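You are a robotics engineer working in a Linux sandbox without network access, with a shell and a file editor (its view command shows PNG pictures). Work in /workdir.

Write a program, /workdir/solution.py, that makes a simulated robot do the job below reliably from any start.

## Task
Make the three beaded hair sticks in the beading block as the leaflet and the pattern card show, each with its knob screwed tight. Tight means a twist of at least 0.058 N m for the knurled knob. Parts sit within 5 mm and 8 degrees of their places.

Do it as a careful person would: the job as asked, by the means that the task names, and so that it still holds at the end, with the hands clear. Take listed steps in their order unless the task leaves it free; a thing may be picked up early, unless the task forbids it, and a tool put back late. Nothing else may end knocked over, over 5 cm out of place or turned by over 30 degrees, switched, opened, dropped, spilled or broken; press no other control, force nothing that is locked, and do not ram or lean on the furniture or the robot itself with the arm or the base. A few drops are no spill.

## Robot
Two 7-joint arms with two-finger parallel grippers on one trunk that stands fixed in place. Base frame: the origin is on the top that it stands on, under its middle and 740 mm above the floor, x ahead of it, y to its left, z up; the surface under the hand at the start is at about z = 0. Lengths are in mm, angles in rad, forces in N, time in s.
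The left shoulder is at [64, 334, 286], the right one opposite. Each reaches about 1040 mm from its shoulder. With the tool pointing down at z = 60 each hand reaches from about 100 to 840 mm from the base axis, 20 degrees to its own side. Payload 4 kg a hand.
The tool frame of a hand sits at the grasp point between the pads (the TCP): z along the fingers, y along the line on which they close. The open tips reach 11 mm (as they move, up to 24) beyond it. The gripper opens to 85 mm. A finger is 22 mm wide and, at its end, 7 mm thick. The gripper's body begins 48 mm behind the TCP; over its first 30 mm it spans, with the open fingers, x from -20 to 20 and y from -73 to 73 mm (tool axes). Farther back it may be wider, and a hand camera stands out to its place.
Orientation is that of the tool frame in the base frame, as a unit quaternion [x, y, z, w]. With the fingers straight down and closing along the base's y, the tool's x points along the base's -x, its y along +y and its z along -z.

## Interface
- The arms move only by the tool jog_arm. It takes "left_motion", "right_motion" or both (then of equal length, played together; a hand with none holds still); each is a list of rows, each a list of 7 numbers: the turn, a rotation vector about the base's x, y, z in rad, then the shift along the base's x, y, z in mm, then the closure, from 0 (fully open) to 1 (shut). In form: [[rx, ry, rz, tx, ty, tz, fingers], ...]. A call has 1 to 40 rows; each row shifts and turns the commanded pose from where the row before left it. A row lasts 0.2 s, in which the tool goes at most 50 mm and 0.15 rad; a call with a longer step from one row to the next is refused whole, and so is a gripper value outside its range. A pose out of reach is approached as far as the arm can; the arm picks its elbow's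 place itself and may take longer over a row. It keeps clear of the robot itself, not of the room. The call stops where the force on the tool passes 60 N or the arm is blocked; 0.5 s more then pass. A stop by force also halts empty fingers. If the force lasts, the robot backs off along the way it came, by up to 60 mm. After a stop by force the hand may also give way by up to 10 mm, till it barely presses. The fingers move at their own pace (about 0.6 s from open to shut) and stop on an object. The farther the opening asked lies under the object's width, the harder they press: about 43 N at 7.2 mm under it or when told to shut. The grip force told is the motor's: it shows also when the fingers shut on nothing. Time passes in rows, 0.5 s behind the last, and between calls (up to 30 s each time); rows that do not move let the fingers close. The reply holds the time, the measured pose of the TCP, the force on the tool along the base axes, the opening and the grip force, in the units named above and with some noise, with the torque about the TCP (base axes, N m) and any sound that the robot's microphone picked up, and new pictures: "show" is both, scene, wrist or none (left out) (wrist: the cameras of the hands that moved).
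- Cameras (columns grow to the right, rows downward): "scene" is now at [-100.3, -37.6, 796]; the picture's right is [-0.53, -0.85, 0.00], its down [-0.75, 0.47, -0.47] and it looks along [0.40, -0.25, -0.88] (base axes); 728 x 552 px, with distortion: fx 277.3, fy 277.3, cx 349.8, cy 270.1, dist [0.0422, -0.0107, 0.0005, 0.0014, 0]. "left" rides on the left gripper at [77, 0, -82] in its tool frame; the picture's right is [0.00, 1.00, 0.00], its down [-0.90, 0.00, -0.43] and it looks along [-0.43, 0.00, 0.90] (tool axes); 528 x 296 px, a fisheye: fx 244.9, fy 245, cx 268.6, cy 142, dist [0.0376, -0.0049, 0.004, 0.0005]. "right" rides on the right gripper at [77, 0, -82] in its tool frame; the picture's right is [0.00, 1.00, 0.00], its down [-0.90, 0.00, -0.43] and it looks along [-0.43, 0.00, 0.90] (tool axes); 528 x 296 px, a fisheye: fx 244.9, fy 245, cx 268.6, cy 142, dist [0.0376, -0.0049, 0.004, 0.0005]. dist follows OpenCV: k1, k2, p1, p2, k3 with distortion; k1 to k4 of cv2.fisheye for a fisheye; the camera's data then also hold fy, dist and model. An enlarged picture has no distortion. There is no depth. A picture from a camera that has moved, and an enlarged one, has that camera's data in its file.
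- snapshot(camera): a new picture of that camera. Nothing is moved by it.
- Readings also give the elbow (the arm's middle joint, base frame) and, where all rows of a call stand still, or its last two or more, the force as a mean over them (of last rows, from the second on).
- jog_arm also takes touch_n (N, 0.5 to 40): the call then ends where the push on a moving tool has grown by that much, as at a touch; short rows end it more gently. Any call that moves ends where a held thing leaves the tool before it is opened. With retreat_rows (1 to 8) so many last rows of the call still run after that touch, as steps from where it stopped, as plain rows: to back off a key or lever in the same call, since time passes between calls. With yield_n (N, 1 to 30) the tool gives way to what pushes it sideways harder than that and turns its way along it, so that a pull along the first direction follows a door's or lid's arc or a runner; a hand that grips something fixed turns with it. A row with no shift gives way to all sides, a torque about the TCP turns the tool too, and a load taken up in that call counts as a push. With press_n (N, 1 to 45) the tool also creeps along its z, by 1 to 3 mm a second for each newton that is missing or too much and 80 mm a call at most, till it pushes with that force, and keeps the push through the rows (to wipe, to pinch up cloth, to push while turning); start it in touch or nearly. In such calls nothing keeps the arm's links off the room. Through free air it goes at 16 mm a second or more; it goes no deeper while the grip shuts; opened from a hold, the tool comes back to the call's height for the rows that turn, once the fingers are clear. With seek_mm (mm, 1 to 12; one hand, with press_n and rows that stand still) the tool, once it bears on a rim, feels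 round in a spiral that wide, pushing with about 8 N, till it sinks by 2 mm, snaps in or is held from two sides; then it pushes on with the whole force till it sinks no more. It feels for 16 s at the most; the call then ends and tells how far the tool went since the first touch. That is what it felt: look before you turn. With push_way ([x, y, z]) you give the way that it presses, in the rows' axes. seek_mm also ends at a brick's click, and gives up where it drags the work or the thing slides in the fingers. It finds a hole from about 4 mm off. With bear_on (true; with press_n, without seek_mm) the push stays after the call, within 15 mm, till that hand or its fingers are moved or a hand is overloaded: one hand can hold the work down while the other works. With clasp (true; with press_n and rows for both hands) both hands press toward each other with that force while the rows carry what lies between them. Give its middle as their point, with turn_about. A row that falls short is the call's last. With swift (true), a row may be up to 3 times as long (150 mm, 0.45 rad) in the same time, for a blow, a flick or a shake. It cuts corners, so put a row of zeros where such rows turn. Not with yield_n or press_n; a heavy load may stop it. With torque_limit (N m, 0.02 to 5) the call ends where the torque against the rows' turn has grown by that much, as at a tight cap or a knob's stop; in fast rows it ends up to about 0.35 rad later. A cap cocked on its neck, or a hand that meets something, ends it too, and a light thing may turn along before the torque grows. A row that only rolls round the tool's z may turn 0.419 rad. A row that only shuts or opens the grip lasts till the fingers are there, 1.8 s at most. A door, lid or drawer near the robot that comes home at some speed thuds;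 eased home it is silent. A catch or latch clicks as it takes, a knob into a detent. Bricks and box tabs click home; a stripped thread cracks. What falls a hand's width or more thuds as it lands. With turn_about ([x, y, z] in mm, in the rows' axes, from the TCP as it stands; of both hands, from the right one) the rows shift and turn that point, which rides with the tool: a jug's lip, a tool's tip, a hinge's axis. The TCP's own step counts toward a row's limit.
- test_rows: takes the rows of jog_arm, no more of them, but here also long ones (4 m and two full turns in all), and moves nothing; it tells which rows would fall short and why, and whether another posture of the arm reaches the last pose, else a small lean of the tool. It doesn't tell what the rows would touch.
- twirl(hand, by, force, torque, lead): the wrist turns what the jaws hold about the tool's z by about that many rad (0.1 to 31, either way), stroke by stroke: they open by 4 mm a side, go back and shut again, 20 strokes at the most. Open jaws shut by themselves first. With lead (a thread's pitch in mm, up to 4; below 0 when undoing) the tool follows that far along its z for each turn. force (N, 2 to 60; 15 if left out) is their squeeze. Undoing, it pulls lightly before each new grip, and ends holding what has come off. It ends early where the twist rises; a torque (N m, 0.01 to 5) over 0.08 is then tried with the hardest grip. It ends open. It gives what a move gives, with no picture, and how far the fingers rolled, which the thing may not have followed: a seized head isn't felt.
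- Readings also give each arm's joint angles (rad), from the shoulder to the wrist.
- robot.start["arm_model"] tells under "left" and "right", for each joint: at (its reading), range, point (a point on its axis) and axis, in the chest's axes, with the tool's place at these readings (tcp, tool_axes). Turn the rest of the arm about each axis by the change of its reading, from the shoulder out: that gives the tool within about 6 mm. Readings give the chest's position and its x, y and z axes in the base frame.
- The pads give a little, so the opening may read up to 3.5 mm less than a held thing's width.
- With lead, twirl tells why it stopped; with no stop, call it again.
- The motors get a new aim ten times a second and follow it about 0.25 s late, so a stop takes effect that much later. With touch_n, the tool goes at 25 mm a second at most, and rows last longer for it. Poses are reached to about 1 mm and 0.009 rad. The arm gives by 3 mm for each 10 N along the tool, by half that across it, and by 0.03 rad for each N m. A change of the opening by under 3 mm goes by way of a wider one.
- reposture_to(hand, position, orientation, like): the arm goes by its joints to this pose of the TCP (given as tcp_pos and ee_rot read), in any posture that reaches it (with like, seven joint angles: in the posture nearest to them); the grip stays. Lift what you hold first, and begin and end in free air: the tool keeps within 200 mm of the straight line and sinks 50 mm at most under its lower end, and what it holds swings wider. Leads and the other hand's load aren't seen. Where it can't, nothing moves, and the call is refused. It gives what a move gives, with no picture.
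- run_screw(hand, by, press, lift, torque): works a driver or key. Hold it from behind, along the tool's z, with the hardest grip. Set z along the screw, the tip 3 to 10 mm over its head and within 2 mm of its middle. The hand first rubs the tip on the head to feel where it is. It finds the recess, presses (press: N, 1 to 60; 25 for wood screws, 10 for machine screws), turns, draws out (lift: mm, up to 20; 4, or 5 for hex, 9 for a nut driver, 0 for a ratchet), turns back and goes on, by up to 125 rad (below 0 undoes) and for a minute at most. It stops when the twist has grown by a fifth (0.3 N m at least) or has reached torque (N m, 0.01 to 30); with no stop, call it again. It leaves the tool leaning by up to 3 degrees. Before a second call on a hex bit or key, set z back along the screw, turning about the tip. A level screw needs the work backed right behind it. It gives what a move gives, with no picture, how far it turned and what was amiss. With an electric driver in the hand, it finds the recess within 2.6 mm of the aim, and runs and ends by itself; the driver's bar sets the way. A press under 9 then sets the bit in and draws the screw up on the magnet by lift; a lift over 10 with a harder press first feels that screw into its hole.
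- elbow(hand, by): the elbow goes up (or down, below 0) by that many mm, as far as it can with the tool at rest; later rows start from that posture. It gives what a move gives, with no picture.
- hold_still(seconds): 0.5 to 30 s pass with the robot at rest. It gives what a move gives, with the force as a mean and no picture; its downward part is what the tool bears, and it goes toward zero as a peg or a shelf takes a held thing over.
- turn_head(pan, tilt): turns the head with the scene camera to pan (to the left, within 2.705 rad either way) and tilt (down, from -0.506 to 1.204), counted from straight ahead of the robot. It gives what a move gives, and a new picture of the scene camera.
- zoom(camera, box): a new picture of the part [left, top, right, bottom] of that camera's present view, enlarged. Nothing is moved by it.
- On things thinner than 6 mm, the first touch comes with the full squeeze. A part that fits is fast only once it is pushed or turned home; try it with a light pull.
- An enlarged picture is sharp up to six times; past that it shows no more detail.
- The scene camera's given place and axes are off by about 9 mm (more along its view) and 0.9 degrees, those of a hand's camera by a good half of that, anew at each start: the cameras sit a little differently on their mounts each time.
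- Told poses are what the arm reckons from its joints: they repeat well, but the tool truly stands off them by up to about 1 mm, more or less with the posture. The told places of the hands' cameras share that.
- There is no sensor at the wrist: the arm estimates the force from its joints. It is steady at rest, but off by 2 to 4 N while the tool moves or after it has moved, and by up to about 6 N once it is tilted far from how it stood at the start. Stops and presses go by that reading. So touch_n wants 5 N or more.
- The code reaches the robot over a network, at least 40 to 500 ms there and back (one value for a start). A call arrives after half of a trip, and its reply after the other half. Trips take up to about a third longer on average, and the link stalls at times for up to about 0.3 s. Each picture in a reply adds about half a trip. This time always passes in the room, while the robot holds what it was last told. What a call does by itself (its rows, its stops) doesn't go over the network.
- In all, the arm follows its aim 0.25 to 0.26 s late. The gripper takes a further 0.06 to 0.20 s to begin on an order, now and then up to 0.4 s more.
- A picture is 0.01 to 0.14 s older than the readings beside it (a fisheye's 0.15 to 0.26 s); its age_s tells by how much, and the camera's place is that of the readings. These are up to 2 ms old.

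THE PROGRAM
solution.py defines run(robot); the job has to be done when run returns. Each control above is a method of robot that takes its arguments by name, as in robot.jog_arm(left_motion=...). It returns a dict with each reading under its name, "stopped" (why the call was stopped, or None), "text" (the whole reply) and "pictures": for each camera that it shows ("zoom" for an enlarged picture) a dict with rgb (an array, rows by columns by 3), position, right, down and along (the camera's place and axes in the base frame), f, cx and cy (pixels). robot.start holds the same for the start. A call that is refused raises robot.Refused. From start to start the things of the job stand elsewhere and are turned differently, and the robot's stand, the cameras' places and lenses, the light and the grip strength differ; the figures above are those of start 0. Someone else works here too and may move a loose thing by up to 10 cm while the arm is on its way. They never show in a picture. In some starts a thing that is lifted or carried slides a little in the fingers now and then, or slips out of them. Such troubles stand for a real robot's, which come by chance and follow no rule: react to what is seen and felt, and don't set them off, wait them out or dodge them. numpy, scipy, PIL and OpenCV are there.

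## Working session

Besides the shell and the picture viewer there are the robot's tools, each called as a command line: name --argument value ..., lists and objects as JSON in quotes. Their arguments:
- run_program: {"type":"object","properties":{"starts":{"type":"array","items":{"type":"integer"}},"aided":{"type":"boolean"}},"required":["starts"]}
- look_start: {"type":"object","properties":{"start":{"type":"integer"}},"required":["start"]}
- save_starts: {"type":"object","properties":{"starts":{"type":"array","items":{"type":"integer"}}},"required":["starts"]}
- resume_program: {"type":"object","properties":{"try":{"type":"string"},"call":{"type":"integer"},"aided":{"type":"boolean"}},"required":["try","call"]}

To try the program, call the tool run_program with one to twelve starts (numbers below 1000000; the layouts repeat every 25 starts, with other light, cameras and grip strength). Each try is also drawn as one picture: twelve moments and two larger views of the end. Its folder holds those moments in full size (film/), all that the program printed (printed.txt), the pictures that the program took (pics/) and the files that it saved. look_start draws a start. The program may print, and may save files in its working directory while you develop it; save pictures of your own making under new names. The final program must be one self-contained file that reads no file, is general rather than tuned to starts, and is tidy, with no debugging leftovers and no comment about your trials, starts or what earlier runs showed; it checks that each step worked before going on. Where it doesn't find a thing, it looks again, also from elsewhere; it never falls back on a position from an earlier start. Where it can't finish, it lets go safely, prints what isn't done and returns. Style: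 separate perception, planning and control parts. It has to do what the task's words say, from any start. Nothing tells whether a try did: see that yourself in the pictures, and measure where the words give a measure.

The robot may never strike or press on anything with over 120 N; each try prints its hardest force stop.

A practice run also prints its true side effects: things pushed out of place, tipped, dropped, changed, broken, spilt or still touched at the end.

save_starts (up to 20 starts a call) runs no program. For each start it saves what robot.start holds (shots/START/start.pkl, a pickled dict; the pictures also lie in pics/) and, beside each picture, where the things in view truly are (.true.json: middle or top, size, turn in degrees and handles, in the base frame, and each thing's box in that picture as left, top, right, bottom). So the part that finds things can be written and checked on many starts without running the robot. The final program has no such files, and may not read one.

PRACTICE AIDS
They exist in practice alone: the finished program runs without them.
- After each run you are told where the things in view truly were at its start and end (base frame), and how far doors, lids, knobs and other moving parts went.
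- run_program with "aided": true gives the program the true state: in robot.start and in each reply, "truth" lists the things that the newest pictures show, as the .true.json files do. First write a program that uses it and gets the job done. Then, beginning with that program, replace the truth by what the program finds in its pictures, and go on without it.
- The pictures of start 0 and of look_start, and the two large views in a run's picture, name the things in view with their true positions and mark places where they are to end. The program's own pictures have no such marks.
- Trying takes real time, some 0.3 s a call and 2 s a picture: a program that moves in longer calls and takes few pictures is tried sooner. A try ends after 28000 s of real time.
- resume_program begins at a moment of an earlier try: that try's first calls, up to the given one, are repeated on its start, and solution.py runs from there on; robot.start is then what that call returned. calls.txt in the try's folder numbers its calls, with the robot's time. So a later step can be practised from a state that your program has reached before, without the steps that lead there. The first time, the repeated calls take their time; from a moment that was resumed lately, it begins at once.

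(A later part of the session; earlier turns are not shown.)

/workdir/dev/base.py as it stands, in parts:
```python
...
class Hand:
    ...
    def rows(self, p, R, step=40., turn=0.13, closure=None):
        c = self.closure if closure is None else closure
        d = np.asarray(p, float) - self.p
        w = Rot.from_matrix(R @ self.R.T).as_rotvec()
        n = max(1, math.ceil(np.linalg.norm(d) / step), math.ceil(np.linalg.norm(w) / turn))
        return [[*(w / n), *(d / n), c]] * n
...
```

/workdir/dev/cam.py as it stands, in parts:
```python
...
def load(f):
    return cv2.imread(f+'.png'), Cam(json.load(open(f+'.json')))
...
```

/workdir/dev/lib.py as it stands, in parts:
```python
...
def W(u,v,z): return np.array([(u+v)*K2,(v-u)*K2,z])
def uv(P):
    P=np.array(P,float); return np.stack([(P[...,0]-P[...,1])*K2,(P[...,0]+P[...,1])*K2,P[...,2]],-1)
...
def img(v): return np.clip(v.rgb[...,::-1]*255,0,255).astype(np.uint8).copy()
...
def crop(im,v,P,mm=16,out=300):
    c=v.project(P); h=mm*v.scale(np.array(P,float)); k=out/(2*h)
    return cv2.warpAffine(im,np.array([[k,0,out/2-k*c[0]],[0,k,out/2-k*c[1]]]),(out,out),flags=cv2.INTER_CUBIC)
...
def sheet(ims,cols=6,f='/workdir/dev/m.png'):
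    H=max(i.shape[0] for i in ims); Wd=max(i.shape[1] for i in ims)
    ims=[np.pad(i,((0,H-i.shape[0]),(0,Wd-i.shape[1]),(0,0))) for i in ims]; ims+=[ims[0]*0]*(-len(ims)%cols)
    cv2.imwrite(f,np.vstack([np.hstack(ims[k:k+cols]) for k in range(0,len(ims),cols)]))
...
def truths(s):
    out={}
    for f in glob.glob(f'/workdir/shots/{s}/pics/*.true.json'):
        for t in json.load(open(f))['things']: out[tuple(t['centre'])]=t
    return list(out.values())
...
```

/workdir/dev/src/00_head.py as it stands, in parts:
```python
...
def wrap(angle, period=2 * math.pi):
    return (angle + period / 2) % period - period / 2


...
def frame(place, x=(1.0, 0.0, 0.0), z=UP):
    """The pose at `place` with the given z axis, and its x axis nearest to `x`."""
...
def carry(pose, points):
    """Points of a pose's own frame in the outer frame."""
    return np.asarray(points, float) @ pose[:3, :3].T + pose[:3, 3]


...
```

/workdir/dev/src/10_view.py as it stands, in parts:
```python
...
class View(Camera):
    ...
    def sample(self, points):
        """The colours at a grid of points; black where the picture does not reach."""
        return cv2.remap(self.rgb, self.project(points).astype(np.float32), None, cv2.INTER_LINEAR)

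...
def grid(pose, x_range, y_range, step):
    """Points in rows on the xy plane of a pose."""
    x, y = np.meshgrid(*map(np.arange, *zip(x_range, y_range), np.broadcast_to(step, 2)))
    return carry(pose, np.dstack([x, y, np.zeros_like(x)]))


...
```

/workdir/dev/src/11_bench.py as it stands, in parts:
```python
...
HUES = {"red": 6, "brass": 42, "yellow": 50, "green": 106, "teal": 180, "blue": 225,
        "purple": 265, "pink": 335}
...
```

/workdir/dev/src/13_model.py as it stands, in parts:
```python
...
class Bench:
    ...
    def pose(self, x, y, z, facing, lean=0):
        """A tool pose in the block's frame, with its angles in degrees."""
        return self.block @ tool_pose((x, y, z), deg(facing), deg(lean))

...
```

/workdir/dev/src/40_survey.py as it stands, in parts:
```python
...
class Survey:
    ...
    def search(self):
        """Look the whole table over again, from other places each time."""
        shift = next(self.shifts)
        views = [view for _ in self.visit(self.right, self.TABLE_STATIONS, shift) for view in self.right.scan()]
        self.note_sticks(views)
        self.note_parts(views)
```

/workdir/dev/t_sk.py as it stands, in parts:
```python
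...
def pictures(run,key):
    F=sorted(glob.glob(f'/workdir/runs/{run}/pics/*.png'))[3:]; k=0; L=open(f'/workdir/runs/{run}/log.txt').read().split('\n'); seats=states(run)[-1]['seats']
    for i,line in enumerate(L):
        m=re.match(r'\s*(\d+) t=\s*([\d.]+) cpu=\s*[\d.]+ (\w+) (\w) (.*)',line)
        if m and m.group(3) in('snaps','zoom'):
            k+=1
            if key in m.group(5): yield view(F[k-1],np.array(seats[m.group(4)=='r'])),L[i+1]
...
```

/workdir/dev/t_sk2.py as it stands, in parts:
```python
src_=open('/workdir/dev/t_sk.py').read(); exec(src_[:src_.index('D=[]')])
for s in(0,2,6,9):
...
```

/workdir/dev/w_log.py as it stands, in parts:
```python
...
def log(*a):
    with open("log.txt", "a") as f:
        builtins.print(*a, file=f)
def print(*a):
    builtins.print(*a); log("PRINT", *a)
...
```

```bash
cd /workdir; cat dev/src/10_view.py; sed -n 436,450p runs/026_start1/log.txt | cut -c1-200; cat dev/lib.py | head -60; cat dev/t_sk.py | head -30
```

```text
# ======================================================================================
# Perception
# ======================================================================================

class Camera:
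    """A lens at a told pose.  `seat`, shared by all pictures of one camera, corrects the pose."""

    def __init__(self, picture, seat, told=None):
        self.told = frame(picture["position"], picture["right"], picture["along"]) if told is None else told
        self.seat = seat
        self.focal = np.array([picture["f"], picture.get("fy", picture["f"])], float)
        self.centre = np.array([picture["cx"], picture["cy"]], float) - 0.5
        self.fisheye = picture.get("model") == "fisheye"
        self.dist = np.array(picture.get("dist", np.zeros(5)), float)
        self.size = np.array(picture["rgb"].shape[1::-1])

    @property
    def pose(self):
        return self.told @ self.seat

    @property
    def eye(self):
        return self.pose[:3, 3]

    def project(self, points):
        pose, k = self.pose, self.dist
        local = (np.asarray(points, float) - pose[:3, 3]) @ pose[:3, :3]
        flat, depth = local[..., :2], local[..., 2:]
        if self.fisheye:
            radius = np.maximum(norm(flat, axis=-1, keepdims=True), 1e-9)
            angle = np.arctan2(radius, depth)
            flat = flat * angle / radius * np.polyval([*k[::-1], 1], angle ** 2)
        else:
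            flat = flat / np.maximum(depth, 1.0)
            if k.any():
                square = np.minimum(np.sum(flat ** 2, axis=-1, keepdims=True), 4.0)
                skew = k[[3, 2]]
                flat = (flat * (np.polyval([k[4], k[1], k[0], 1], square) + 2 * (flat @ skew)[..., None])
                        + skew * square)
        return flat * self.focal + self.centre

    def rays(self, pixels):
        flat = ((np.asarray(pixels, float) - self.centre) / self.focal).reshape(-1, 1, 2)
        undo = cv2.fisheye.undistortPoints if self.fisheye else cv2.undistortPoints
        flat = undo(flat, np.eye(3), self.dist).reshape(np.shape(pixels))
        return unit(np.concatenate([flat, np.ones_like(flat[..., :1])], -1) @ self.pose[:3, :3].T)

    def on_level(self, pixels, z):
        rays = self.rays(pixels)
        return self.eye + rays * (z - self.eye[2]) / np.minimum(rays[..., 2:], -1e-3)

    def shows(self, points, border=0):
        pixels = self.project(points)
        return np.all((pixels >= border) & (pixels <= self.size - 1 - border), axis=-1)

    def scale(self, point):
        """Pixels to the mm at a point."""
        return norm(self.project(point + self.pose[:3, 0]) - self.project(point))


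class View(Camera):
    """A picture, freed of its colour cast."""

    def __init__(self, picture, seat):
        super().__init__(picture, seat)
        rgb = picture["rgb"].astype(np.float32) / 255
        some = rgb[::3, ::3].reshape(-1, 3)
        pale = some[(some.min(1) > 0.8 * some.max(1)) & (some.max(1) > 0.4) & (some.max(1) < 0.98)]
        if len(pale) > 200:
            white = pale[pale.sum(1) >= np.median(pale.sum(1))].mean(0)
            rgb *= white.mean() / white
        self.rgb = rgb
        self._edges = {}

    def sample(self, points):
        """The colours at a grid of points; black where the picture does not reach."""
        return cv2.remap(self.rgb, self.project(points).astype(np.float32), None, cv2.INTER_LINEAR)

    def edges(self, blur, spread=0.0):
        """How clearly an edge runs through each pixel, as a vector at twice the edge's angle."""
        key = round(max(blur, 0.8), 1), round(spread, 1)
        if key not in self._edges:
            if spread:
                self._edges[key] = cv2.GaussianBlur(self.edges(blur), (0, 0), spread)
            else:
                tones = np.log(cv2.GaussianBlur(self.rgb, (0, 0), key[0]) + 0.08)
                tones = 2 * tones - tones.mean(2, keepdims=True)
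                across, down = (cv2.Sobel(tones, -1, *order) * key[0] / 8 for order in ((1, 0), (0, 1)))
                xx, yy, xy = (np.sum(a * b, 2) for a, b in ((across, across), (down, down), (across, down)))
                strength = np.sqrt(xx + yy) + 1e-6
                half = 0.02 + 3 * np.median(strength)
                self._edges[key] = np.dstack([yy - xx, -2 * xy]) / (strength * (strength + half))[..., None]
        return self._edges[key]


def grid(pose, x_range, y_range, step):
    """Points in rows on the xy plane of a pose."""
    x, y = np.meshgrid(*map(np.arange, *zip(x_range, y_range), np.broadcast_to(step, 2)))
    return carry(pose, np.dstack([x, y, np.zeros_like(x)]))


def smooth(image, sigma):
    return cv2.GaussianBlur(image.astype(np.float32), (0, 0), sigma)


def hsv(rgb):
    """Hue in degrees, saturation and value."""
    return cv2.split(cv2.cvtColor(rgb, cv2.COLOR_RGB2HSV))


def peaks(score, least, spacing):
    """Rows and columns of the local maxima above `least`, highest first."""
    around = cv2.dilate(score, np.ones((2 * spacing + 1,) * 2, np.uint8))
    found = np.argwhere((score >= around) & (score > least))
    return [tuple(at) for at in found[np.argsort(-score[tuple(found.T)])]]


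def blobs(mask):
    """Rows and columns of each connected patch of a mask."""
    count, labels, boxes, _ = cv2.connectedComponentsWithStats(mask.astype(np.uint8), connectivity=4)
    for label in range(1, count):
        left, top, width, height, area = boxes[label]
        if area >= 6:
            rows, columns = np.nonzero(labels[top:top + height, left:left + width] == label)
            yield rows + top, columns + left


def ring_kernel(inner, outer, step):
    ticks = np.arange(-math.ceil(outer / step), math.ceil(outer / step) + 1) * step
    radius = np.hypot(*np.meshgrid(ticks, ticks))
    kernel = ((radius >= inner) & (radius <= outer)).astype(np.float32)
    return kernel / kernel.sum()


def meeting_point(eyes, rays):
    """The point nearest to all rays; the last but one axis counts the rays."""
    across = np.eye(3) - rays[..., :, None] * rays[..., None, :]
    pull = (across @ np.asarray(eyes)[..., None]).sum(-3)
    return np.linalg.solve(across.sum(-3) + 1e-9 * np.eye(3), pull)[..., 0]


# ---- Fitting a known shape to the edges in pictures ----------------------------------

def edge_match(shape, pose, view, edges, shifts=np.zeros((1, 2))):
    """For each shift in the picture: the edge length that is found, and the length looked for."""
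    middles, spans, weights = shape.edges(pose, view.eye)
    start, end = view.project([middles - spans / 2, middles + spans / 2])
    x, y = (end - start).T
    length = np.hypot(x, y) + 1e-9
    weights = weights * length / view.scale(pose[:3, 3])
    way = np.column_stack([x * x - y * y, 2 * x * y]) * (weights / length ** 2)[:, None]
    pixels = ((start + end) / 2 + shifts[:, None]).astype(np.float32)
    inside = np.all((pixels[0] >= 0) & (pixels[0] < view.size), axis=1)
    found = cv2.remap(edges, pixels, None, cv2.INTER_LINEAR)
    return np.einsum("sij,ij->s", found, way), weights[inside].sum()


@dataclass
class Fit:
    shape: Shape
    pose: np.ndarray
    found: float
    sought: float

    @property
    def evidence(self):
        """Edges that show speak for the pose, and those that are missing against it."""
        return self.found - 0.25 * self.sought

    @property
    def quality(self):
        return self.found / max(self.sought, 1.0)

    @property
    def place(self):
        return self.pose[:3, 3]


def sweep(shape, pose, view, reach, at=(0.0, 0.0, 0.0)):
    """The best fit among level shifts of a pose by up to `reach`; `at` is the point that counts."""
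    point = carry(pose, at)
    scale = view.scale(point)
    ticks = np.arange(-reach, reach + 0.01, 0.5)
    shifts = np.array([(x, y) for x in ticks for y in ticks if math.hypot(x, y) <= reach]) * scale
    shifts = shifts[np.argsort(norm(shifts, axis=1))]
    found, sought = edge_match(shape, pose, view, view.edges(0.2 * scale, 0.3 * scale), shifts)
    best = np.argmax(found)
    shift = view.on_level(view.project(point) + shifts[best], point[2]) - point
    return Fit(shape, moved(pose, shift), found[best], sought)


def refine(shape, pose, views, freedoms, stiffness=0.0):
    """The best fit near a pose.

    Each freedom is a shift and a turn of about the size to try; `stiffness` is the evidence
    that one such step has to bring.
    """
    freedoms = np.array([np.concatenate(freedom) for freedom in freedoms], float)
    maps = [view.edges(0.2 * view.scale(pose[:3, 3])) for view in views]

    def fit_at(steps):
        change = steps @ freedoms
        trial = moved(pose, change[:3], change[3:])
        found, sought = zip(*(edge_match(shape, trial, *pair) for pair in zip(views, maps)))
        return Fit(shape, trial, float(np.sum(found)), sum(sought))

    count = len(freedoms)
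    best = minimize(lambda steps: stiffness * steps @ steps - fit_at(steps).evidence, np.zeros(count),
                    method="Nelder-Mead",
                    options={"initial_simplex": np.vstack([np.zeros(count), np.eye(count)]),
                             "xatol": 0.04, "fatol": 0.02})
    return fit_at(best.x)


def sliding(*directions):
    return [(0.5 * np.asarray(direction), np.zeros(3)) for direction in directions]


def turning(*axes, by=0.06):
    return [(np.zeros(3), by * np.asarray(axis)) for axis in axes]


def best_of(fits):
    return max(fits, key=lambda fit: fit.evidence)


LEVEL = sliding((1, 0, 0), (0, 1, 0))
      * measure_part ('pink', array([524.9,  48.3,   7. ]), ('pink', 'q=0.66 at=[525.3  47.2   7. ] axis=[0.0, 0.0, 1.0]'), 'TRUE barrel bead [525.4  47.4   7. ] tilt 0 yaw 66.0')
 356 t= 594.2 cpu= 1.0 test_ r [2] reach<take<fetch<add_bead
 357 t= 597.5 cpu= 0.0 jog_a r [1] [524.5  48.2 206.2] o=27.1 F=[ 2.1 -1.9 -0.8] open_to<reach<take<fetch<add_bead
 358 t= 599.0 cpu= 0.0 jog_a r [3] [525.9  47.1  80. ] o=27.1 F=[ 2.5 -1.2 -1.4] glide<reach<take<fetch<add_bead
 359 t= 600.3 cpu= 0.0 hold_ r [0.5] [525.6  46.9  80.7] o=27.1 F=[ 2.6 -1.9 -1.3] wait<close_up<examine<take<fetch<add_bead
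 360 t= 600.3 cpu= 0.0 zoom r [[223, 93, 311, 181]] close_up<examine<take<fetch<add_bead
      * is_shown (False, 'pink', 0.55, 'red', array([525.3,  47.3,   7. ]), 'TRUE barrel bead [525.4  47.4   7. ] tilt 0 yaw 66.0')
      * measure_part ('pink', array([525.3,  47.2,   7. ]), None, 'TRUE barrel bead [525.4  47.4   7. ] tilt 0 yaw 66.0')
 361 t= 602.3 cpu= 0.1 jog_a r [3] [525.2  46.4 195.7] o=27.1 F=[ 2.2 -1.3 -0.6] glide<examine<take<fetch<add_bead
 362 t= 603.6 cpu= 0.0 hold_ r [0.5] [525.3  46.6 195.9] o=27.1 F=[ 2.  -1.9 -0.3] wait<look<examine<take<fetch<add_bead
 363 t= 603.6 cpu= 0.0 snaps r [] look<examine<take<fetch<add_bead
 364 t= 603.6 cpu= 0.0 zoom r [[159, 0, 374, 215]] close_up<examine<take<fetch<add_bead
PRINT trying again: the pink part is not where it was
 365 t= 609.1 cpu= 0.2 repos r [] [913.2 -27.9 207.2] o=27.1 F=[ 3.3 -1.  -0.5] q=[-0.52, 0.95, 0.04, 0.66, -0.03, 1.52, -1.54] dq=0.04 reach<take<fetch<add_bead
 366 t= 609.1 cpu= 0.0 test_ r [2] reach<take<fetch<add_bead
import glob, json, pickle, os, time, sys
src=''.join(open(f).read() for f in sorted(glob.glob('/workdir/dev/src/*.py')))
exec(compile(src,'sol','exec'))
np.set_printoptions(precision=2,suppress=True,linewidth=200)
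K2=.5**.5
def W(u,v,z): return np.array([(u+v)*K2,(v-u)*K2,z])
def uv(P):
    P=np.array(P,float); return np.stack([(P[...,0]-P[...,1])*K2,(P[...,0]+P[...,1])*K2,P[...,2]],-1)
def pic(f):
    f=f[:-4] if f.endswith('.png') else f
    d=json.load(open(f+'.json')); d['rgb']=cv2.imread(f+'.png')[...,::-1].copy(); return d
def view(f,seat=None):
    v=View(pic(f),np.eye(4) if seat is None else seat); v.name=f.split('/')[-1]; return v
SEAT0=moved(np.eye(4),(-1.7,-2.33,3.49),np.array([-.26,-.46,-.32])/100)
def img(v): return np.clip(v.rgb[...,::-1]*255,0,255).astype(np.uint8).copy()
def draw(im,v,fit,col=(0,0,255),s=1):
    m,sp,w=fit.shape.edges(fit.pose,v.eye)
    for a,b in zip(v.project(m-sp/2),v.project(m+sp/2)):
        cv2.line(im,tuple((((a+.5)*s-.5)*16).astype(int)),tuple((((b+.5)*s-.5)*16).astype(int)),col,1,cv2.LINE_AA,4)
    return im
def crop(im,v,P,mm=16,out=300):
    c=v.project(P); h=mm*v.scale(np.array(P,float)); k=out/(2*h)
    return cv2.warpAffine(im,np.array([[k,0,out/2-k*c[0]],[0,k,out/2-k*c[1]]]),(out,out),flags=cv2.INTER_CUBIC)
def show(v,fits,P=None,mm=16,out=300,text=''):
    P=fits[0].place if P is None else P
    o=crop(img(v),v,P,mm,out); c=v.project(P); k=out/(2*mm*v.scale(np.array(P,float)))
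    for fit,col in zip(fits,[(0,0,255),(255,0,0),(0,200,0)]):
        m,sp,w=fit.shape.edges(fit.pose,v.eye)
        for a,b in zip(v.project(m-sp/3),v.project(m+sp/3)):
            cv2.line(o,tuple((((a-c)*k+out/2)*16).astype(int)),tuple((((b-c)*k+out/2)*16).astype(int)),col,1,cv2.LINE_AA,4)
    cv2.putText(o,text,(3,13),0,.42,(0,0,0),3); cv2.putText(o,text,(3,13),0,.42,(255,255,255),1)
    return o
def sheet(ims,cols=6,f='/workdir/dev/m.png'):
    H=max(i.shape[0] for i in ims); Wd=max(i.shape[1] for i in ims)
    ims=[np.pad(i,((0,H-i.shape[0]),(0,Wd-i.shape[1]),(0,0))) for i in ims]; ims+=[ims[0]*0]*(-len(ims)%cols)
    cv2.imwrite(f,np.vstack([np.hstack(ims[k:k+cols]) for k in range(0,len(ims),cols)]))
def to8(rgb): return np.clip(rgb[...,::-1]*255,0,255).astype(np.uint8).copy()
def truths(s):
    out={}
    for f in glob.glob(f'/workdir/shots/{s}/pics/*.true.json'):
        for t in json.load(open(f))['things']: out[tuple(t['centre'])]=t
    return list(out.values())
def data(s):
    F=sorted(glob.glob(f'/workdir/runs/019_start{s}/pics/*.png')); c=pickle.load(open(f'/workdir/dev/cal{s}.pkl','rb')); seat=c['seat']
    return [view(f,seat['s' if i in(2,3) else 'l' if i==0 or i>=26 else 'r']) for i,f in enumerate(F)],c['hr']
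_w=open('/workdir/dev/w_log.py').read(); exec(_w[_w.index('def bench_of'):_w.index('def save_state')])
def states(run): return [json.loads(l) for l in open(f'/workdir/runs/{run}/states.jsonl')]
def survey_views(run):
    seats={'left':np.eye(4),'right':np.eye(4)}; out=[]; side='right'
    for f in sorted(glob.glob(f'/workdir/runs/{run}/pics/*.png'))[3:]:
        k=f[:-4].split('_')[-1]; side=side if k=='zoom' else k
        out.append(view(f,seats[side])); out[-1].side=side
    R=[v for v in out if v.side=='right']; L=[v for v in out if v.side=='left']
    wide=[v for v in R[:15] if v.fisheye]; b=calibrate(wide+R[15:20],find_block(wide[-1],W(430,-40,0),170),20)
    if L: calibrate(L[:5],b,.7)
    return dict(board=R[:3],table=R[3:15],calr=R[15:20],stick=L[:1],call=L[1:5],seats=seats,block=b)
exec(open('/workdir/dev/start0.py').read())
SURVEYS={**{s:f'021_start{s}' for s in range(4)},**{s:f'022_start{s}' for s in range(4,12)}}
exec(open('/workdir/dev/lib.py').read())
import re
def pictures(run,key):
    F=sorted(glob.glob(f'/workdir/runs/{run}/pics/*.png'))[3:]; k=0; L=open(f'/workdir/runs/{run}/log.txt').read().split('\n'); seats=states(run)[-1]['seats']
    for i,line in enumerate(L):
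        m=re.match(r'\s*(\d+) t=\s*([\d.]+) cpu=\s*[\d.]+ (\w+) (\w) (.*)',line)
        if m and m.group(3) in('snaps','zoom'):
            k+=1
            if key in m.group(5): yield view(F[k-1],np.array(seats[m.group(4)=='r'])),L[i+1]
D=[]
for s in(0,2,6,9):
    for v,line in pictures(f'023_start{s}','close_up<take<stand'):
        vv=float(re.search(r'TRUE hair stick \[\s*[\d.]+\s+(-[\d.]+)',line).group(1)); true=frame(W(191,vv,20),UP,W(1,0,0))
        D.append((v,refine(STICK,sweep(STICK,true,v,3).pose,[v],LEVEL+turning(UP,by=.01)).pose))
def mk(p): return Shape([(p[0], p[1]), (p[2], p[3]), (p[2], p[4]), (p[5], p[4]), (p[5], p[6]),(p[7], p[6]), (p[7],p[8]-1),(1.05,p[8])])
if __name__=='__main__':
  p=np.array([.8,-106,3.5,-92,-6,6,6,2,62.])
  def score(p): 
    sh=mk(p); return np.mean([sum(edge_match(sh,P,v,v.edges(.2*v.scale(P[:3,3])))[0]) for v,P in D])
  for it in range(2):
    for k in range(9):
        T=p[k]+np.linspace(-1,1,11)*(2.5 if k in(1,3,4,6,8) else .5); sc=[score(np.r_[p[:k],t,p[k+1:]]) for t in T]; p[k]=T[np.argmax(sc)]
    print(p,max(sc))
    D=[(v,refine(mk(p),P,[v],LEVEL+turning(UP,by=.01)).pose) for v,P in D]
  print(np.mean([uv(P[:3,3])[0] for v,P in D]))
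```

```bash
cd /workdir; grep -n "HUES\|def colour_of" -A12 dev/src/11_bench.py | sed -n 1,60p
cat > dev/t_col.py <<'E'
exec(open('/workdir/dev/lib.py').read())
import re
_s=open('/workdir/dev/t_sk.py').read(); exec(_s[_s.index('def pictures'):_s.index('D=[]')])
ims=[]; rows={}
for run in ['026_start0','026_start1','026_start9','026_start17','025_start0','023_start2','023_start6']:
    if not os.path.exists(f'/workdir/runs/{run}/log.txt'): continue
    for v,line in pictures(run,'close_up<examine'):
        m=re.search(r"is_shown \((\S+), '(\w+)', ([\d.]+), '?(\w+)'?, array\(\[\s*([-\d.]+)\s*,\s*([-\d.]+)\s*,\s*([-\d.]+)",line)
        if not m or float(m.group(3))<.2: continue
        P=W(*map(float,m.group(5,6,7)))
        disc = grid(frame(P, v.pose[:3, 0], v.eye - P), (-6,6), (-6,6), 0.5)
        h,s,val=hsv(v.sample(disc)); col=m.group(2)
        rows.setdefault(col,[]).append((run[4:],round(float(np.median(wrap(h-HUES.get(col,0),360))),1),round(float(np.median(s)),2),round(float(np.median(val)),2),m.group(4)))
        if col in('pink','red') : ims.append(crop(img(v),v,P,25,130))
for c,r in rows.items():
    print(c,HUES.get(c)); print('  ',[x[1:4] if x[4]==c else x[1:] for x in r])
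sheet(ims[:60],10)
E
python dev/t_col.py
```

```text
172:HUES = {"red": 6, "brass": 42, "yellow": 50, "green": 106, "teal": 180, "blue": 225,
173-        "purple": 265, "pink": 335}
174-GOLDEN = ("brass", "yellow")
175-
176-
177-def hue_name(hue):
178:    return min(HUES, key=lambda name: abs(wrap(hue - HUES[name], 360)))
179-
180-
181:def colour_of(pixels):
182-    """The kit's colour that most of these pixels have, or None."""
183-    hue, saturation, value = (channel.ravel() for channel in hsv(pixels.reshape(1, -1, 3)))
184-    coloured = (saturation > 0.3) & (value > 0.1)
185-    if coloured.mean() > 0.3:
186-        return hue_name(np.median(wrap(hue[coloured] - 140, 360)) + 140)
187-    return "white" if np.median(value) > 0.3 else None
188-
189-
190-def read_pattern(rgb):
191-    """The beads of each stick, bottom up, on a square-on picture of the card (1 mm a pixel)."""
192-    _, saturation, value = hsv(rgb)
193-    cover = ((saturation > 0.35) & (value > 0.3)).sum(0) > 70Traceback (most recent call last):
  File "/workdir/dev/t_col.py", line 7, in <module>
    for v,line in pictures(run,'close_up<examine'):
                  ~~~~~~~~^^^^^^^^^^^^^^^^^^^^^^^^
  File "<string>", line 2, in pictures
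  File "<string>", line 47, in states
FileNotFoundError: [Errno 2] No such file or directory: '/workdir/runs/025_start0/states.jsonl'
```

```bash
cd /workdir; sed -i "s#/log.txt'): continue#/states.jsonl'): continue#" dev/t_col.py; python dev/t_col.py
```

```text
teal 180
   [(5.4, 0.74, 0.44), (17.2, 0.39, 0.61), (3.7, 0.78, 0.59), (1.1, 0.71, 0.52), (0.4, 0.73, 0.54), (4.1, 0.8, 0.59), (5.0, 0.82, 0.59), (4.9, 0.72, 0.35), (6.3, 0.69, 0.38), (4.1, 0.8, 0.56), (2.4, 0.8, 0.42), (7.3, 0.81, 0.48), (7.1, 0.76, 0.44), (0.4, 0.64, 0.5), (1.2, 0.81, 0.45), (2.2, 0.76, 0.46), (4.0, 0.68, 0.5), (2.5, 0.67, 0.52), (36.9, 0.12, 0.91), (1.4, 0.75, 0.49), (1.0, 0.73, 0.52)]
purple 265
   [(-1.4, 0.57, 0.71), (1.6, 0.57, 0.47), (1.1, 0.58, 0.6), (0.4, 0.58, 0.47), (0.7, 0.57, 0.3), (-3.1, 0.57, 0.34), (-0.5, 0.6, 0.6), (0.8, 0.59, 0.45), (1.6, 0.57, 0.51), (2.6, 0.56, 0.46), (0.7, 0.58, 0.6), (2.1, 0.49, 0.42), (2.8, 0.54, 0.51), (2.2, 0.38, 0.4)]
white None
   [(-118.9, 0.06, 0.8), (-117.9, 0.07, 0.84), (56.8, 0.03, 0.71), (53.6, 0.04, 0.71), (40.3, 0.01, 0.68), (47.9, 0.02, 0.59), (54.1, 0.05, 0.81), (54.5, 0.05, 0.76), (-122.1, 0.05, 0.9), (-128.2, 0.06, 0.87), (33.8, 0.05, 0.77), (51.4, 0.03, 0.71), (-122.8, 0.05, 0.74), (-111.8, 0.07, 1.01), (-109.2, 0.02, 0.63), (-105.6, 0.03, 0.61), (-25.1, 0.04, 0.77), (-6.7, 0.04, 0.74), (40.0, 0.15, 0.64), (47.2, 0.11, 0.67), (54.3, 0.03, 0.7), (42.2, 0.21, 0.74), (49.8, 0.02, 0.65), (51.5, 0.01, 0.68), (52.4, 0.11, 0.45), (54.7, 0.07, 0.51)]
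yellow 50
   [(1.7, 0.88, 0.7), (-1.8, 0.83, 0.36), (-1.3, 0.9, 0.74), (-2.2, 0.82, 0.75), (-1.9, 0.91, 0.74), (-3.0, 0.86, 0.7), (-1.1, 0.88, 0.47), (-0.8, 0.88, 0.46), (-0.4, 0.89, 0.57), (-0.7, 0.88, 0.54), (1.0, 0.77, 0.78), (0.8, 0.86, 0.72), (-1.8, 0.9, 0.7), (-3.7, 0.85, 0.72)]
blue 225
   [(1.7, 0.69, 0.55), (2.1, 0.66, 0.56), (0.9, 0.75, 0.46), (1.4, 0.73, 0.39), (1.0, 0.72, 0.6), (3.6, 0.58, 0.59)]
pink 335
   [(13.4, 0.59, 0.65), (15.9, 0.55, 0.6, 'red'), (9.9, 0.58, 0.8), (10.6, 0.57, 0.71), (13.6, 0.59, 0.65), (16.5, 0.55, 0.6, 'red'), (13.8, 0.59, 0.62), (15.0, 0.59, 0.52, 'red'), (14.4, 0.59, 0.57), (14.8, 0.58, 0.55, 'red'), (12.2, 0.6, 0.61), (12.2, 0.59, 0.64), (1.4, 0.56, 0.39), (-0.6, 0.54, 0.5), (-4.9, 0.58, 0.62), (-4.9, 0.57, 0.67), (-0.4, 0.53, 0.73), (5.4, 0.37, 0.62), (14.6, 0.59, 0.58), (17.8, 0.54, 0.54, 'red'), (15.1, 0.59, 0.56), (16.0, 0.59, 0.5, 'red'), (15.5, 0.59, 0.52, 'red'), (15.0, 0.59, 0.55), (15.4, 0.59, 0.54, 'red'), (15.0, 0.6, 0.51), (13.9, 0.6, 0.55)]
green 106
   [(-0.1, 0.73, 0.57), (0.4, 0.7, 0.53), (1.5, 0.72, 0.44), (2.2, 0.67, 0.44), (1.3, 0.69, 0.54), (1.3, 0.67, 0.55)]
red 6
   [(-0.3, 0.85, 0.64), (1.5, 0.82, 0.7), (-1.4, 0.84, 0.5), (-1.5, 0.77, 0.58), (-0.0, 0.76, 0.64), (-0.3, 0.8, 0.65), (0.6, 0.87, 0.65), (1.4, 0.81, 0.6)]
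brass 42
   [(-1.9, 0.75, 0.51), (-1.8, 0.81, 0.48), (-0.2, 0.74, 0.42), (0.1, 0.75, 0.41), (-1.0, 0.72, 0.51), (-1.3, 0.76, 0.48)]
```

View /workdir/dev/m.png

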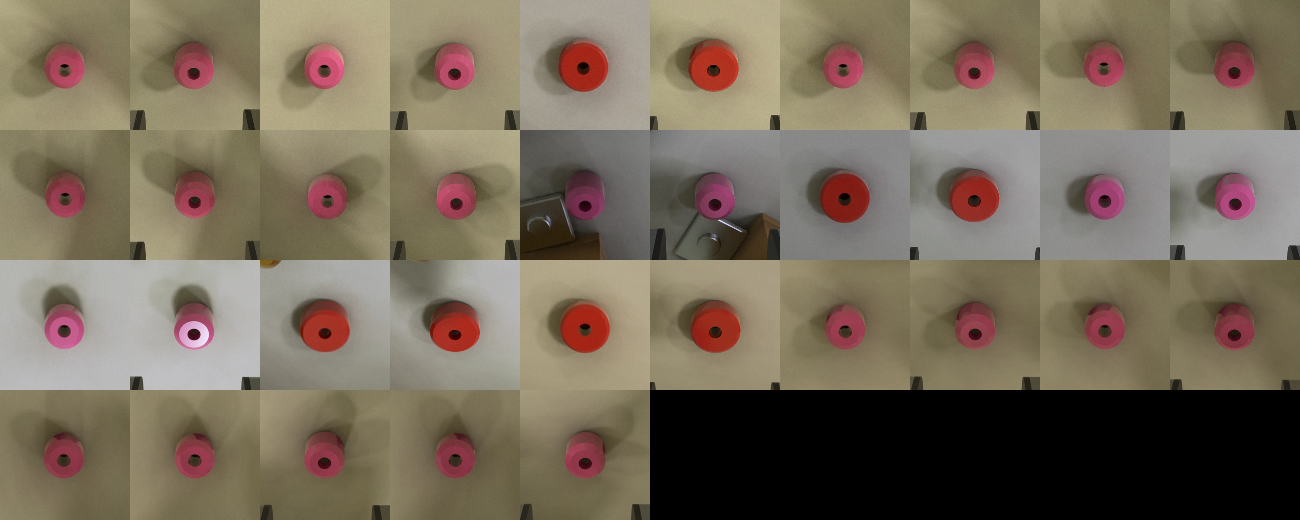

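```bash
cd /workdir; sed -n 95,170p dev/src/11_bench.py; cat dev/t_feas.py; cat dev/feas_a.txt dev/feas_b.txt | grep -v " ok" | cut -c1-160 | head -50; cat dev/w_exp.py | cut -c1-200
```

```text
    width: int

    def box(self):
        return Box.spanning(self.pose, (0, 0, -120), (self.width, BOARD_LENGTH, 0), pad=6)


def print_cloud(views):
    """Printed marks that two views share, as points in space."""
    sift = cv2.SIFT_create(contrastThreshold=0.015)
    marks = []
    for view in views:
        grey = cv2.cvtColor(np.uint8(np.clip(view.rgb, 0, 1) * 255), cv2.COLOR_RGB2GRAY)
        found, looks = sift.detectAndCompute(cv2.resize(grey, None, fx=2, fy=2), None)
        if len(found) > 1:
            marks.append((view, view.rays(np.array([mark.pt for mark in found]) / 2 - 0.25), looks))
    cloud = [np.zeros((0, 3))]
    for (one, rays, looks), (other, other_rays, other_looks) in itertools.combinations(marks, 2):
        pairs = [(first.queryIdx, first.trainIdx)
                 for first, second in cv2.BFMatcher().knnMatch(looks, other_looks, 2)
                 if first.distance < 0.8 * second.distance]
        if pairs:
            both = np.stack([rays[[a for a, _ in pairs]], other_rays[[b for _, b in pairs]]], 1)
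            points = meeting_point([one.eye, other.eye], both)
            miss = norm(np.cross(points - one.eye, both[:, 0]), axis=1)
            cloud.append(points[(miss < 3) & (norm(np.cross(both[:, 0], both[:, 1]), axis=1) > 0.15)])
    return np.concatenate(cloud)


def find_boards(views):
    """The leaflet and the card: each a leaning plane that print lies on, between two edges of paper."""
    cloud = print_cloud(views)
    cloud = cloud[(cloud[:, 2] > 10) & (cloud[:, 2] < 320)]
    chance, boards = np.random.default_rng(0), []
    widths = list(BOARD_WIDTHS)
    while widths and len(cloud) >= 20:
        a, b, c = cloud[chance.integers(len(cloud), size=(3, 3000))]
        normals = unit(np.cross(b - a, c - a))
        leaning = np.abs(np.abs(normals[:, 2]) - 0.5) < 0.2
        near = np.abs(cloud @ normals.T - np.sum(a * normals, axis=1)) < 4
        on = near[:, np.argmax(near.sum(0) * leaning)]
        for _ in range(3):
            if on.sum() < 20:
                return boards
            plane = plane_of(cloud[on])
            x, _, off = carry(inverse(plane), cloud).T
            left, width = paper_span(views, plane, x[on], widths)
            on = (np.abs(off) < 4) & (x > left) & (x < left + width)
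        boards.append(Board(plane @ frame((left, 0, 0)), width))
        widths.remove(width)
        cloud = cloud[boards[-1].box().distance(cloud) > 15]
    return boards


def plane_of(points):
    """The leaning plane through points, with its origin and its x axis on the table."""
    middle = points.mean(0)
    normal = np.linalg.svd(points - middle, full_matrices=False)[2][2]
    normal *= np.sign(normal[2])
    plane = frame(middle, np.cross(UP, normal), normal)
    return plane @ frame((0, -middle[2] / plane[2, 1], 0))


def paper_span(views, plane, marks, widths):
    """The left edge and the width of a sheet: brightness steps up at one side and down at the other."""
    start = marks.min() - max(widths)
    points = grid(plane, (start, marks.max() + max(widths)), (0, BOARD_LENGTH), (1, 3))
    tones = np.log(np.array([view.sample(points)[..., 2] for view in views]) + 0.05)
    rise = np.clip(tones[..., 6:] - tones[..., :-6], -0.08, 0.08).mean((0, 1))
    spans = []
    for width in widths:
        lefts = start + 3 + np.arange(len(rise) - width)
        covered = np.mean(np.abs(marks[:, None] - lefts - width / 2) < width / 2, axis=0)
        scores = rise[:-width] - rise[width:] + 0.05 * covered
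        spans.append((scores.max(), lefts[scores.argmax()], width))
    return max(spans)[1:]

_m=open('/workdir/dev/mock.py').read(); exec(_m[:_m.index("if __name__")])
def setup(s,beads=2):
    robot=MockRobot(); job=Job(robot); b=job.station.bench=load_bench(s)
    for h in(job.station.left,job.station.right): h.glide(moved(h.aim,40*UP)); job.survey.rest(h)
    b.sticks=[]
    for k in b.stacks: k.standing=True; k.beads=beads
    return job,b
def best(job,hand,part,pose):
    p=next(grasp_plans(job.station.planner(hand,part),Fit(part.shape,pose,1,1)),None)
    if p is None: return None
    e=p.way[-1]; return f'l{math.degrees(math.atan2(e[2,0],-e[2,2])):.0f}c{p.cost:.0f}'
if __name__=='__main__':
  for s in map(int,sys.argv[1:]):
    job,b=setup(s); print('== layout',s,len(b.parts),flush=True)
    for part in b.parts:
        sh=part.shape; z=MAT_HEIGHT*(b.mat.inside(part.place)>0); out=[]
        for yaw in np.arange(0,sh.pitch-.01,sh.pitch/3) if not sh.is_round else [0]:
            pose=frame(at_height(part.place,z+sh.height/2),heading(yaw))
            r=best(job,job.station.right,part,pose)
            out.append(r or 'LEFT:'+str(best(job,job.station.left,part,pose)))
        if any(not o.startswith('l0c') or int(o[3:])>9 for o in out): print('  ',part.colour,part.votes,uv(part.place)[:2].round(),out,flush=True)
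== layout 0 15
   yellow 8 [580. -64.] ['l-25c17', 'LEFT:None', 'LEFT:None']
   green 8 [ 482. -201.] ['l-12c11', 'l-12c11', 'l-12c11']
   brass 7 [ 485. -243.] ['l-12c11']
   white 7 [ 399. -159.] ['l-25c13']
   red 6 [ 293. -111.] ['l48c21']
== layout 1 15
   white 8 [ 405. -147.] ['l-25c13']
== layout 2 15
   brass 9 [454. -93.] ['l-35c15']
   red 8 [ 499. -168.] ['l-12c11']
   green 8 [ 429. -200.] ['l-25c12', 'l-25c12', 'l-25c12']
   blue 8 [ 501. -104.] ['l-25c11', 'l58c18', 'l-25c12']
   yellow 7 [ 365. -104.] ['l48c18', 'l58c18', 'l58c18']
   teal 5 [349.  27.] ['l25c14', 'l-35c17', 'l-35c16']
   brass 2 [517. 148.] ['LEFT:None']
== layout 3 15
   brass 8 [396. -98.] ['l-35c15']
   purple 8 [ 477. -131.] ['l-12c10']
   red 4 [283. -93.] ['l36c20']
== layout 4 15
   green 9 [ 473. -256.] ['l-12c11', 'l-12c11', 'l-12c11']
   brass 8 [ 515. -165.] ['l-12c11']
   red 8 [ 420. -162.] ['l-25c13']
   white 8 [ 404. -100.] ['l-35c16']
   pink 7 [ 366. -149.] ['l-35c13']
== layout 5 15
   pink 7 [ 384. -224.] ['l-35c12']
   white 7 [ 442. -129.] ['l-25c12']
== layout 6 15
   blue 10 [ 445. -168.] ['l-25c12', 'l-25c11', 'l-25c11']
   yellow 7 [ 356. -150.] ['l-35c14', 'l-35c14', 'l-35c14']
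   white 6 [ 400. -124.] ['l-35c13']
   red 5 [334.  24.] ['l-12c14']
== layout 7 15
   green 9 [ 429. -195.] ['l-25c12', 'l-25c12', 'l-25c12']
   red 7 [ 378. -191.] ['l-35c14']
== layout 8 15
   teal 10 [ 443. -142.] ['l-25c12', 'l-25c11', 'l-25c15']
   pink 10 [ 448. -191.] ['l-25c11']
   brass 8 [406. -94.] ['l-35c17']
   white 7 [473. -98.] ['l-25c13']
== layout 9 15
   teal 9 [397. -89.] ['l58c19', 'LEFT:None', 'l58c18']
   brass 8 [ 504. -176.] ['l-12c11']
   purple 4 [353. -99.] ['l48c19']
== layout 10 15
   yellow 8 [ 405. -110.] ['l-35c15', 'l-35c13', 'l58c18']
   teal 8 [ 507. -190.] ['l-12c10', 'l-12c10', 'l-12c10']
   teal 7 [ 340. -135.] ['l68c26', 'l48c16', 'LEFT:None']

STATE={'block': [[0.7082710198858524, 0.7059406224250413, 0.0, 276.2027136232299], [-0.7059406224250412, 0.7082710198858524, 0.0, -331.4141617724274], [0.0, 0.0, 1.0, 0.670337031604871], [0.0, 0.0, 0.
def exp(robot):
    job=Job(robot); st=job.station; st.bench=bench_of(STATE); R=st.right
    for h in (st.left,R): h.glide(moved(h.aim, 40*UP))
    job.survey.rest(st.left)
    def rep(q):
        q=np.array(q); R.swing([q],R.arm.place(q)[2][0])
    def goto(q):
        q=np.array(q)
        if np.abs(R.joints-q).max()<.1: return True
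        r=st.planner(R).route(q,R.opening,None)
        try:
            for x in r: rep(x)
            return True
        except Blocked as e:
            log("could not get to start",q)
            try:
                rep([-0.2,0.3,0.4,1.4,(R.joints[4]+q[4])/2,(R.joints[5]+q[5])/2,-.5]); rep(q); return True
            except Blocked: return False
    R.open_to(14)
    S1=[-0.22,0.2,0.81,2.04,2.97,-0.97,-0.45]; S2=[0.31,-0.28,0.79,2.05,1.56,-0.18,-1.66]; S3=[-0.17,0.42,0.44,0.76,2.22,-1.04,-1.01]; S4=[-0.5,0.37,0.51,1.78,2.93,-1.04,-0.48]
    A=[0.31,-0.29,0.0,2.24,0.0,1.19,-1.88]
    for s,g in [(S2,[0.04,-0.49,0.02,2.04,1.99,-0.88,-0.77]),(S2,[-0.41,-0.82,-0.16,1.98,2.65,-1.25,-1.65]),(S2,A),(S1,[-0.58,-0.38,-0.57,2.24,2.93,-1.23,-1.45]),(S1,[-0.02,-0.17,0.76,2.32,1.41,0.51,-
        log("CASE",s,g)
        if goto(s):
            try: rep(g); log("RESULT ok")
            except Blocked: log("RESULT refused")
def run(robot): guarded(exp, robot)
```

```bash
cd /workdir; cat dev/mock.py | cut -c1-220; ls shots/2/pics
```

```text
exec(open('/workdir/dev/lib.py').read())
import types, traceback
class Refused(Exception): pass
class MockRobot:
    Refused=Refused
    def __init__(s):
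        s.start=dict(START0); s.arm={k:Arm(START0,k) for k in('left','right')}; s.fine={k:Arm(START0,k) for k in('left','right')}
        for a in s.fine.values(): a.SWIVELS=np.arange(-1.5,1.5,.02)[:,None]
        s.q={k:np.array(START0['arm_model'][k]['at']) for k in s.arm}; s.pose={k:s.arm[k].place(s.q[k])[2][0] for k in s.arm}; s.open={k:85. for k in s.arm}; s.t=0; s.notes=[]
        s.start.update(s.reply()); s.start['pictures']={k:pic(f'/workdir/start0/pics/000_{k}') for k in s.arm}
        for k in s.arm:
            c=s.pose[k]@frame((77,0,-82),(0,1,0),(-.43,0,.9)); s.start['pictures'][k].update(position=c[:3,3],right=c[:3,0],along=c[:3,2])
    def reply(s):
        r={'stopped':None,'t':s.t}
        for k in s.arm: r.update({k+'_ee_rot':Rotation.from_matrix(s.pose[k][:3,:3]).as_quat(),k+'_tcp_pos':s.pose[k][:3,3].copy(),k+'_joint angles':s.q[k].copy(),k+'_opening':s.open[k]})
        return r
    def follow(s,k,rows):
        p,q,P=s.pose[k],s.q[k],[]
        for r in rows:
            g=moved(p,r[3:6],r[:3]); P+=between(p,g,40,.3); p=g
        a=s.fine[k]; J=a.postures(np.array(P)); ok=True
        for i in range(len(P)):
            c=J[:,i]; d=np.sum((c-q)**2,1)+1e3*(a.slack(c).min(1)<0); q2=c[np.argmin(d)]; ok&=d.min()<4; q=q2
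        return p,q,ok
    def jog_arm(s,left_motion=None,right_motion=None,**o):
        k='left' if left_motion else 'right'; rows=np.array(left_motion or right_motion); assert len(rows)<=40
        assert norm(rows[:,3:6],axis=1).max()<=50 and (norm(rows[:,:3],axis=1).max()<=.15 or np.abs(rows[:,:2]).max()<1e-6)
        s.pose[k],s.q[k],ok=s.follow(k,rows); s.open[k]=85*(1-rows[-1,6]) if rows[-1,6]<1 else s.width[k]; s.t+=.2*len(rows)+.8
        if not ok: s.notes.append('jog limit '+k)
        return s.reply()
    def test_rows(s,left_motion=None,right_motion=None):
        return {'text':'ok' if s.follow('left' if left_motion else 'right',np.array(left_motion or right_motion))[2] else 'short'}
    def reposture_to(s,hand,position,orientation,like):
        s.t+=1.5+3*np.abs(np.array(like)-s.q[hand]).max(); s.q[hand]=np.array(like); p=np.eye(4); p[:3,:3]=Rotation.from_quat(orientation).as_matrix(); p[:3,3]=position; s.pose[hand]=p; return s.reply()
    def hold_still(s,seconds): return s.reply()
    def twirl(s,**k): s.open['right']=21; return {**s.reply(),'stopped':'twist'}
    width={'left':12,'right':14}
def load_bench(s):
    d=pickle.load(open(f'/workdir/dev/bench{s}.pkl','rb'))
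    b=Bench(d['block'],[Stack(*x) for x in d['stacks']],[Board(*x) for x in d['boards']],Mat(d['mat']),[Part(*x) for x in d['parts'] if x[2]>2 or (x[0]=='brass' and x[2]>1)],[Stick(*x) for x in d['sticks']])
    b.cradle=[x.cradle() for x in b.sticks]; return b
TRUE={}
def true_fit(part,mat):
    if part not in TRUE:
        z=MAT_HEIGHT*(mat.inside(part.place)>0); sh=part.shape; rng=np.random.default_rng(int(part.place[0]*10))
        lying=rng.random()<LYING and part.votes<100
        TRUE[part]=Fit(sh,frame(at_height(part.place,z+sh.width/2),UP,heading(rng.random()*6.28)) if lying else frame(at_height(part.place,z+sh.height/2),heading(rng.random()*6.28)),1,1)
    return TRUE[part]
LYING=0
def measure_part(part,views,mat): return part.colour,true_fit(part,mat)
def measure_stick(st,views): return frame(W(191.5,min((-32,-80,-128),key=lambda v:abs(v-uv(st.pose[:3,3])[1])),20),UP,W(1,0,0))
def measure_held(shape,e,tool,view): return Fit(shape,e,1,1)
def measure_held_stick(e,tool,views): return Fit(STICK,e,1,1)
def measure_tip(view,hole,bare): return at_height(hole,tip_height(hole))+(3,-3,0)
Hand._picture=lambda s,*a,**k: types.SimpleNamespace(told=s.pose@CAMERA_MOUNT,eye=(s.pose@CAMERA_MOUNT)[:3,3])
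Hand.enlarge=lambda s,*a: s._picture()
Hand.look=lambda s: s._picture()
Survey.note_parts_around=lambda *a:None
Threading.is_on_top=lambda *a:True
def locate(shape,guesses,views,reach): return Fit(shape,guesses[0][0],1,1)
def is_shown(*a): return True
def _grip(s,least,most): s.robot.width[s.side]=most; s.jog([[0,0,0,0,0,0,1]]); return True
Hand.grip=_grip
_reach=Station.reach; TRACE=[]
def reach(s,hand,plans,stage=0,but=None):
    t=time.time(); t0=s.robot.t; who=sys._getframe(1).f_code.co_name
    try: p=_reach(s,hand,plans,stage,but)
    except Blocked: TRACE.append(f'{who}:BLOCKED[{time.time()-t:.1f}]'); raise
    e=p.way[-1] if who!='insert' else p.way[2]; pl=s.planner(hand,but)
    lean=math.degrees(math.atan2(e[2,0],-e[2,2])); face=math.degrees(wrap(azimuth(e[:3,0]*math.cos(deg(lean))+e[:3,2]*math.sin(deg(lean)))-azimuth(s.bench.block[:3,0])))
    TRACE.append(f'{who}:f{face:.0f} l{lean:.0f} c{p.cost:.0f} g{pl.hand_gap(e,p.opening):.0f} z{e[2,3]:.0f} {s.robot.t-t0:.0f}s'+(f' [cpu{time.time()-t:.1f}]' if time.time()-t>1.5 else ''))
    return p
Station.reach=reach
_persist=persist
def persist(station,step,tries):
    TRACE.clear(); name=getattr(step,'func',step).__name__; st=getattr(step,'args',[None])[0]; t0=station.robot.t; tag=''
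    if name in('add_bead','add_knob'):
        c=st.wanted[st.beads] if name=='add_bead' else 'brass'; p=max([p for p in station.bench.parts if p.colour==c],key=lambda p:p.votes); tag=f'{c}@{uv(p.place)[:2].round().astype(int).tolist()}'
    try: return _persist(station,step,tries)
    finally:
        if VERBOSE or any('BLOCKED' in x for x in TRACE) or station.robot.notes: print(f'  {name} {st and round(uv(st.hole)[0])} {tag} {station.robot.t-t0:.0f}s |',' | '.join(TRACE),set(station.robot.notes) or '')
        station.robot.notes.clear()
VERBOSE=True
def simulate(b):
    robot=MockRobot(); job=Job(robot); job.station.bench=b
    def run():
        for h in(job.station.left,job.station.right): h.glide(moved(h.aim,40*UP)); job.survey.rest(h)
        list(job.survey.visit(job.station.left,Survey.HOLE_STATIONS['left'][-1:]))
    job.survey.run=run
    try: job.build()
    except Trouble as e: print('GAVE UP',e)
    job.clear_away(); return job
if __name__=='__main__':
    VERBOSE=sys.argv[1]=='v'
    for s in map(int,sys.argv[2:]):
        t=time.time(); print('== layout',s); job=simulate(load_bench(s)); print('   sim',round(job.station.robot.t),'cpu',round(time.time()-t))
000_left.json
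000_left.png
000_left.true.json
000_right.json
000_right.png
000_right.true.json
000_scene.json
000_scene.png
000_scene.true.json
```

```bash
cd /workdir; python - <<'E'
exec(open('/workdir/dev/lib.py').read())
for t in truths(2):
    if 'bead' in t['name'] or 'knob' in t['name'] or 'leaf' in t['name'] or 'card' in t['name']: print(t['name'],uv(t['centre']).round(),t.get('size'),t.get('yaw'),t.get('tilt'))
d=pickle.load(open('dev/bench2.pkl','rb'))
for p,w in d['boards']: print(w,uv(carry(p,[(0,0,0),(w,0,0),(0,312,0)])).round())
E
ls runs/021_start2/pics | head -30
```

```text
cube bead [796. -98.  15.] [20.0, 20.0, 14.0] 119.0 0
disc bead [ 900. -110.    5.] [19.0, 19.0, 9.0] -175.0 0
barrel bead [725.  78.   7.] [15.0, 15.0, 14.0] -116.0 0
hexagon bead [ 367. -104.    6.] [16.0, 18.0, 12.0] -53.0 0
barrel bead [ 550. -124.    7.] [15.0, 15.0, 14.0] 26.0 0
hexagon bead [ 670. -204.    6.] [16.0, 18.0, 12.0] -89.0 0
cube bead [353.  26.   7.] [20.0, 20.0, 14.0] -130.0 0
disc bead [ 500. -168.    5.] [19.0, 19.0, 9.0] -54.0 0
disc bead [600.  52.   5.] [19.0, 19.0, 9.0] 84.0 0
cube bead [ 503. -103.    7.] [20.0, 20.0, 14.0] 7.0 0
hexagon bead [ 431. -199.    6.] [16.0, 18.0, 12.0] 116.0 0
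barrel bead [762.  51.   7.] [15.0, 15.0, 14.0] 179.0 0
knurled knob [518. 149.   8.] [14.0, 14.0, 15.0] 131.0 0
260 [[558. 140.   0.]
 [816. 103.   0.]
 [581. 294. 270.]]
420 [[ 68.  88.   0.]
 [488.  85.  -0.]
 [ 69. 244. 270.]]
000_left.json
000_left.png
000_right.json
000_right.png
000_scene.json
000_scene.png
008_right.json
008_right.png
011_right.json
011_right.png
014_right.json
014_right.png
017_right.json
017_right.png
018_zoom.json
018_zoom.png
019_zoom.json
019_zoom.png
021_right.json
021_right.png
022_zoom.json
022_zoom.png
023_zoom.json
023_zoom.png
027_right.json
027_right.png
028_zoom.json
028_zoom.png
029_zoom.json
029_zoom.png
```

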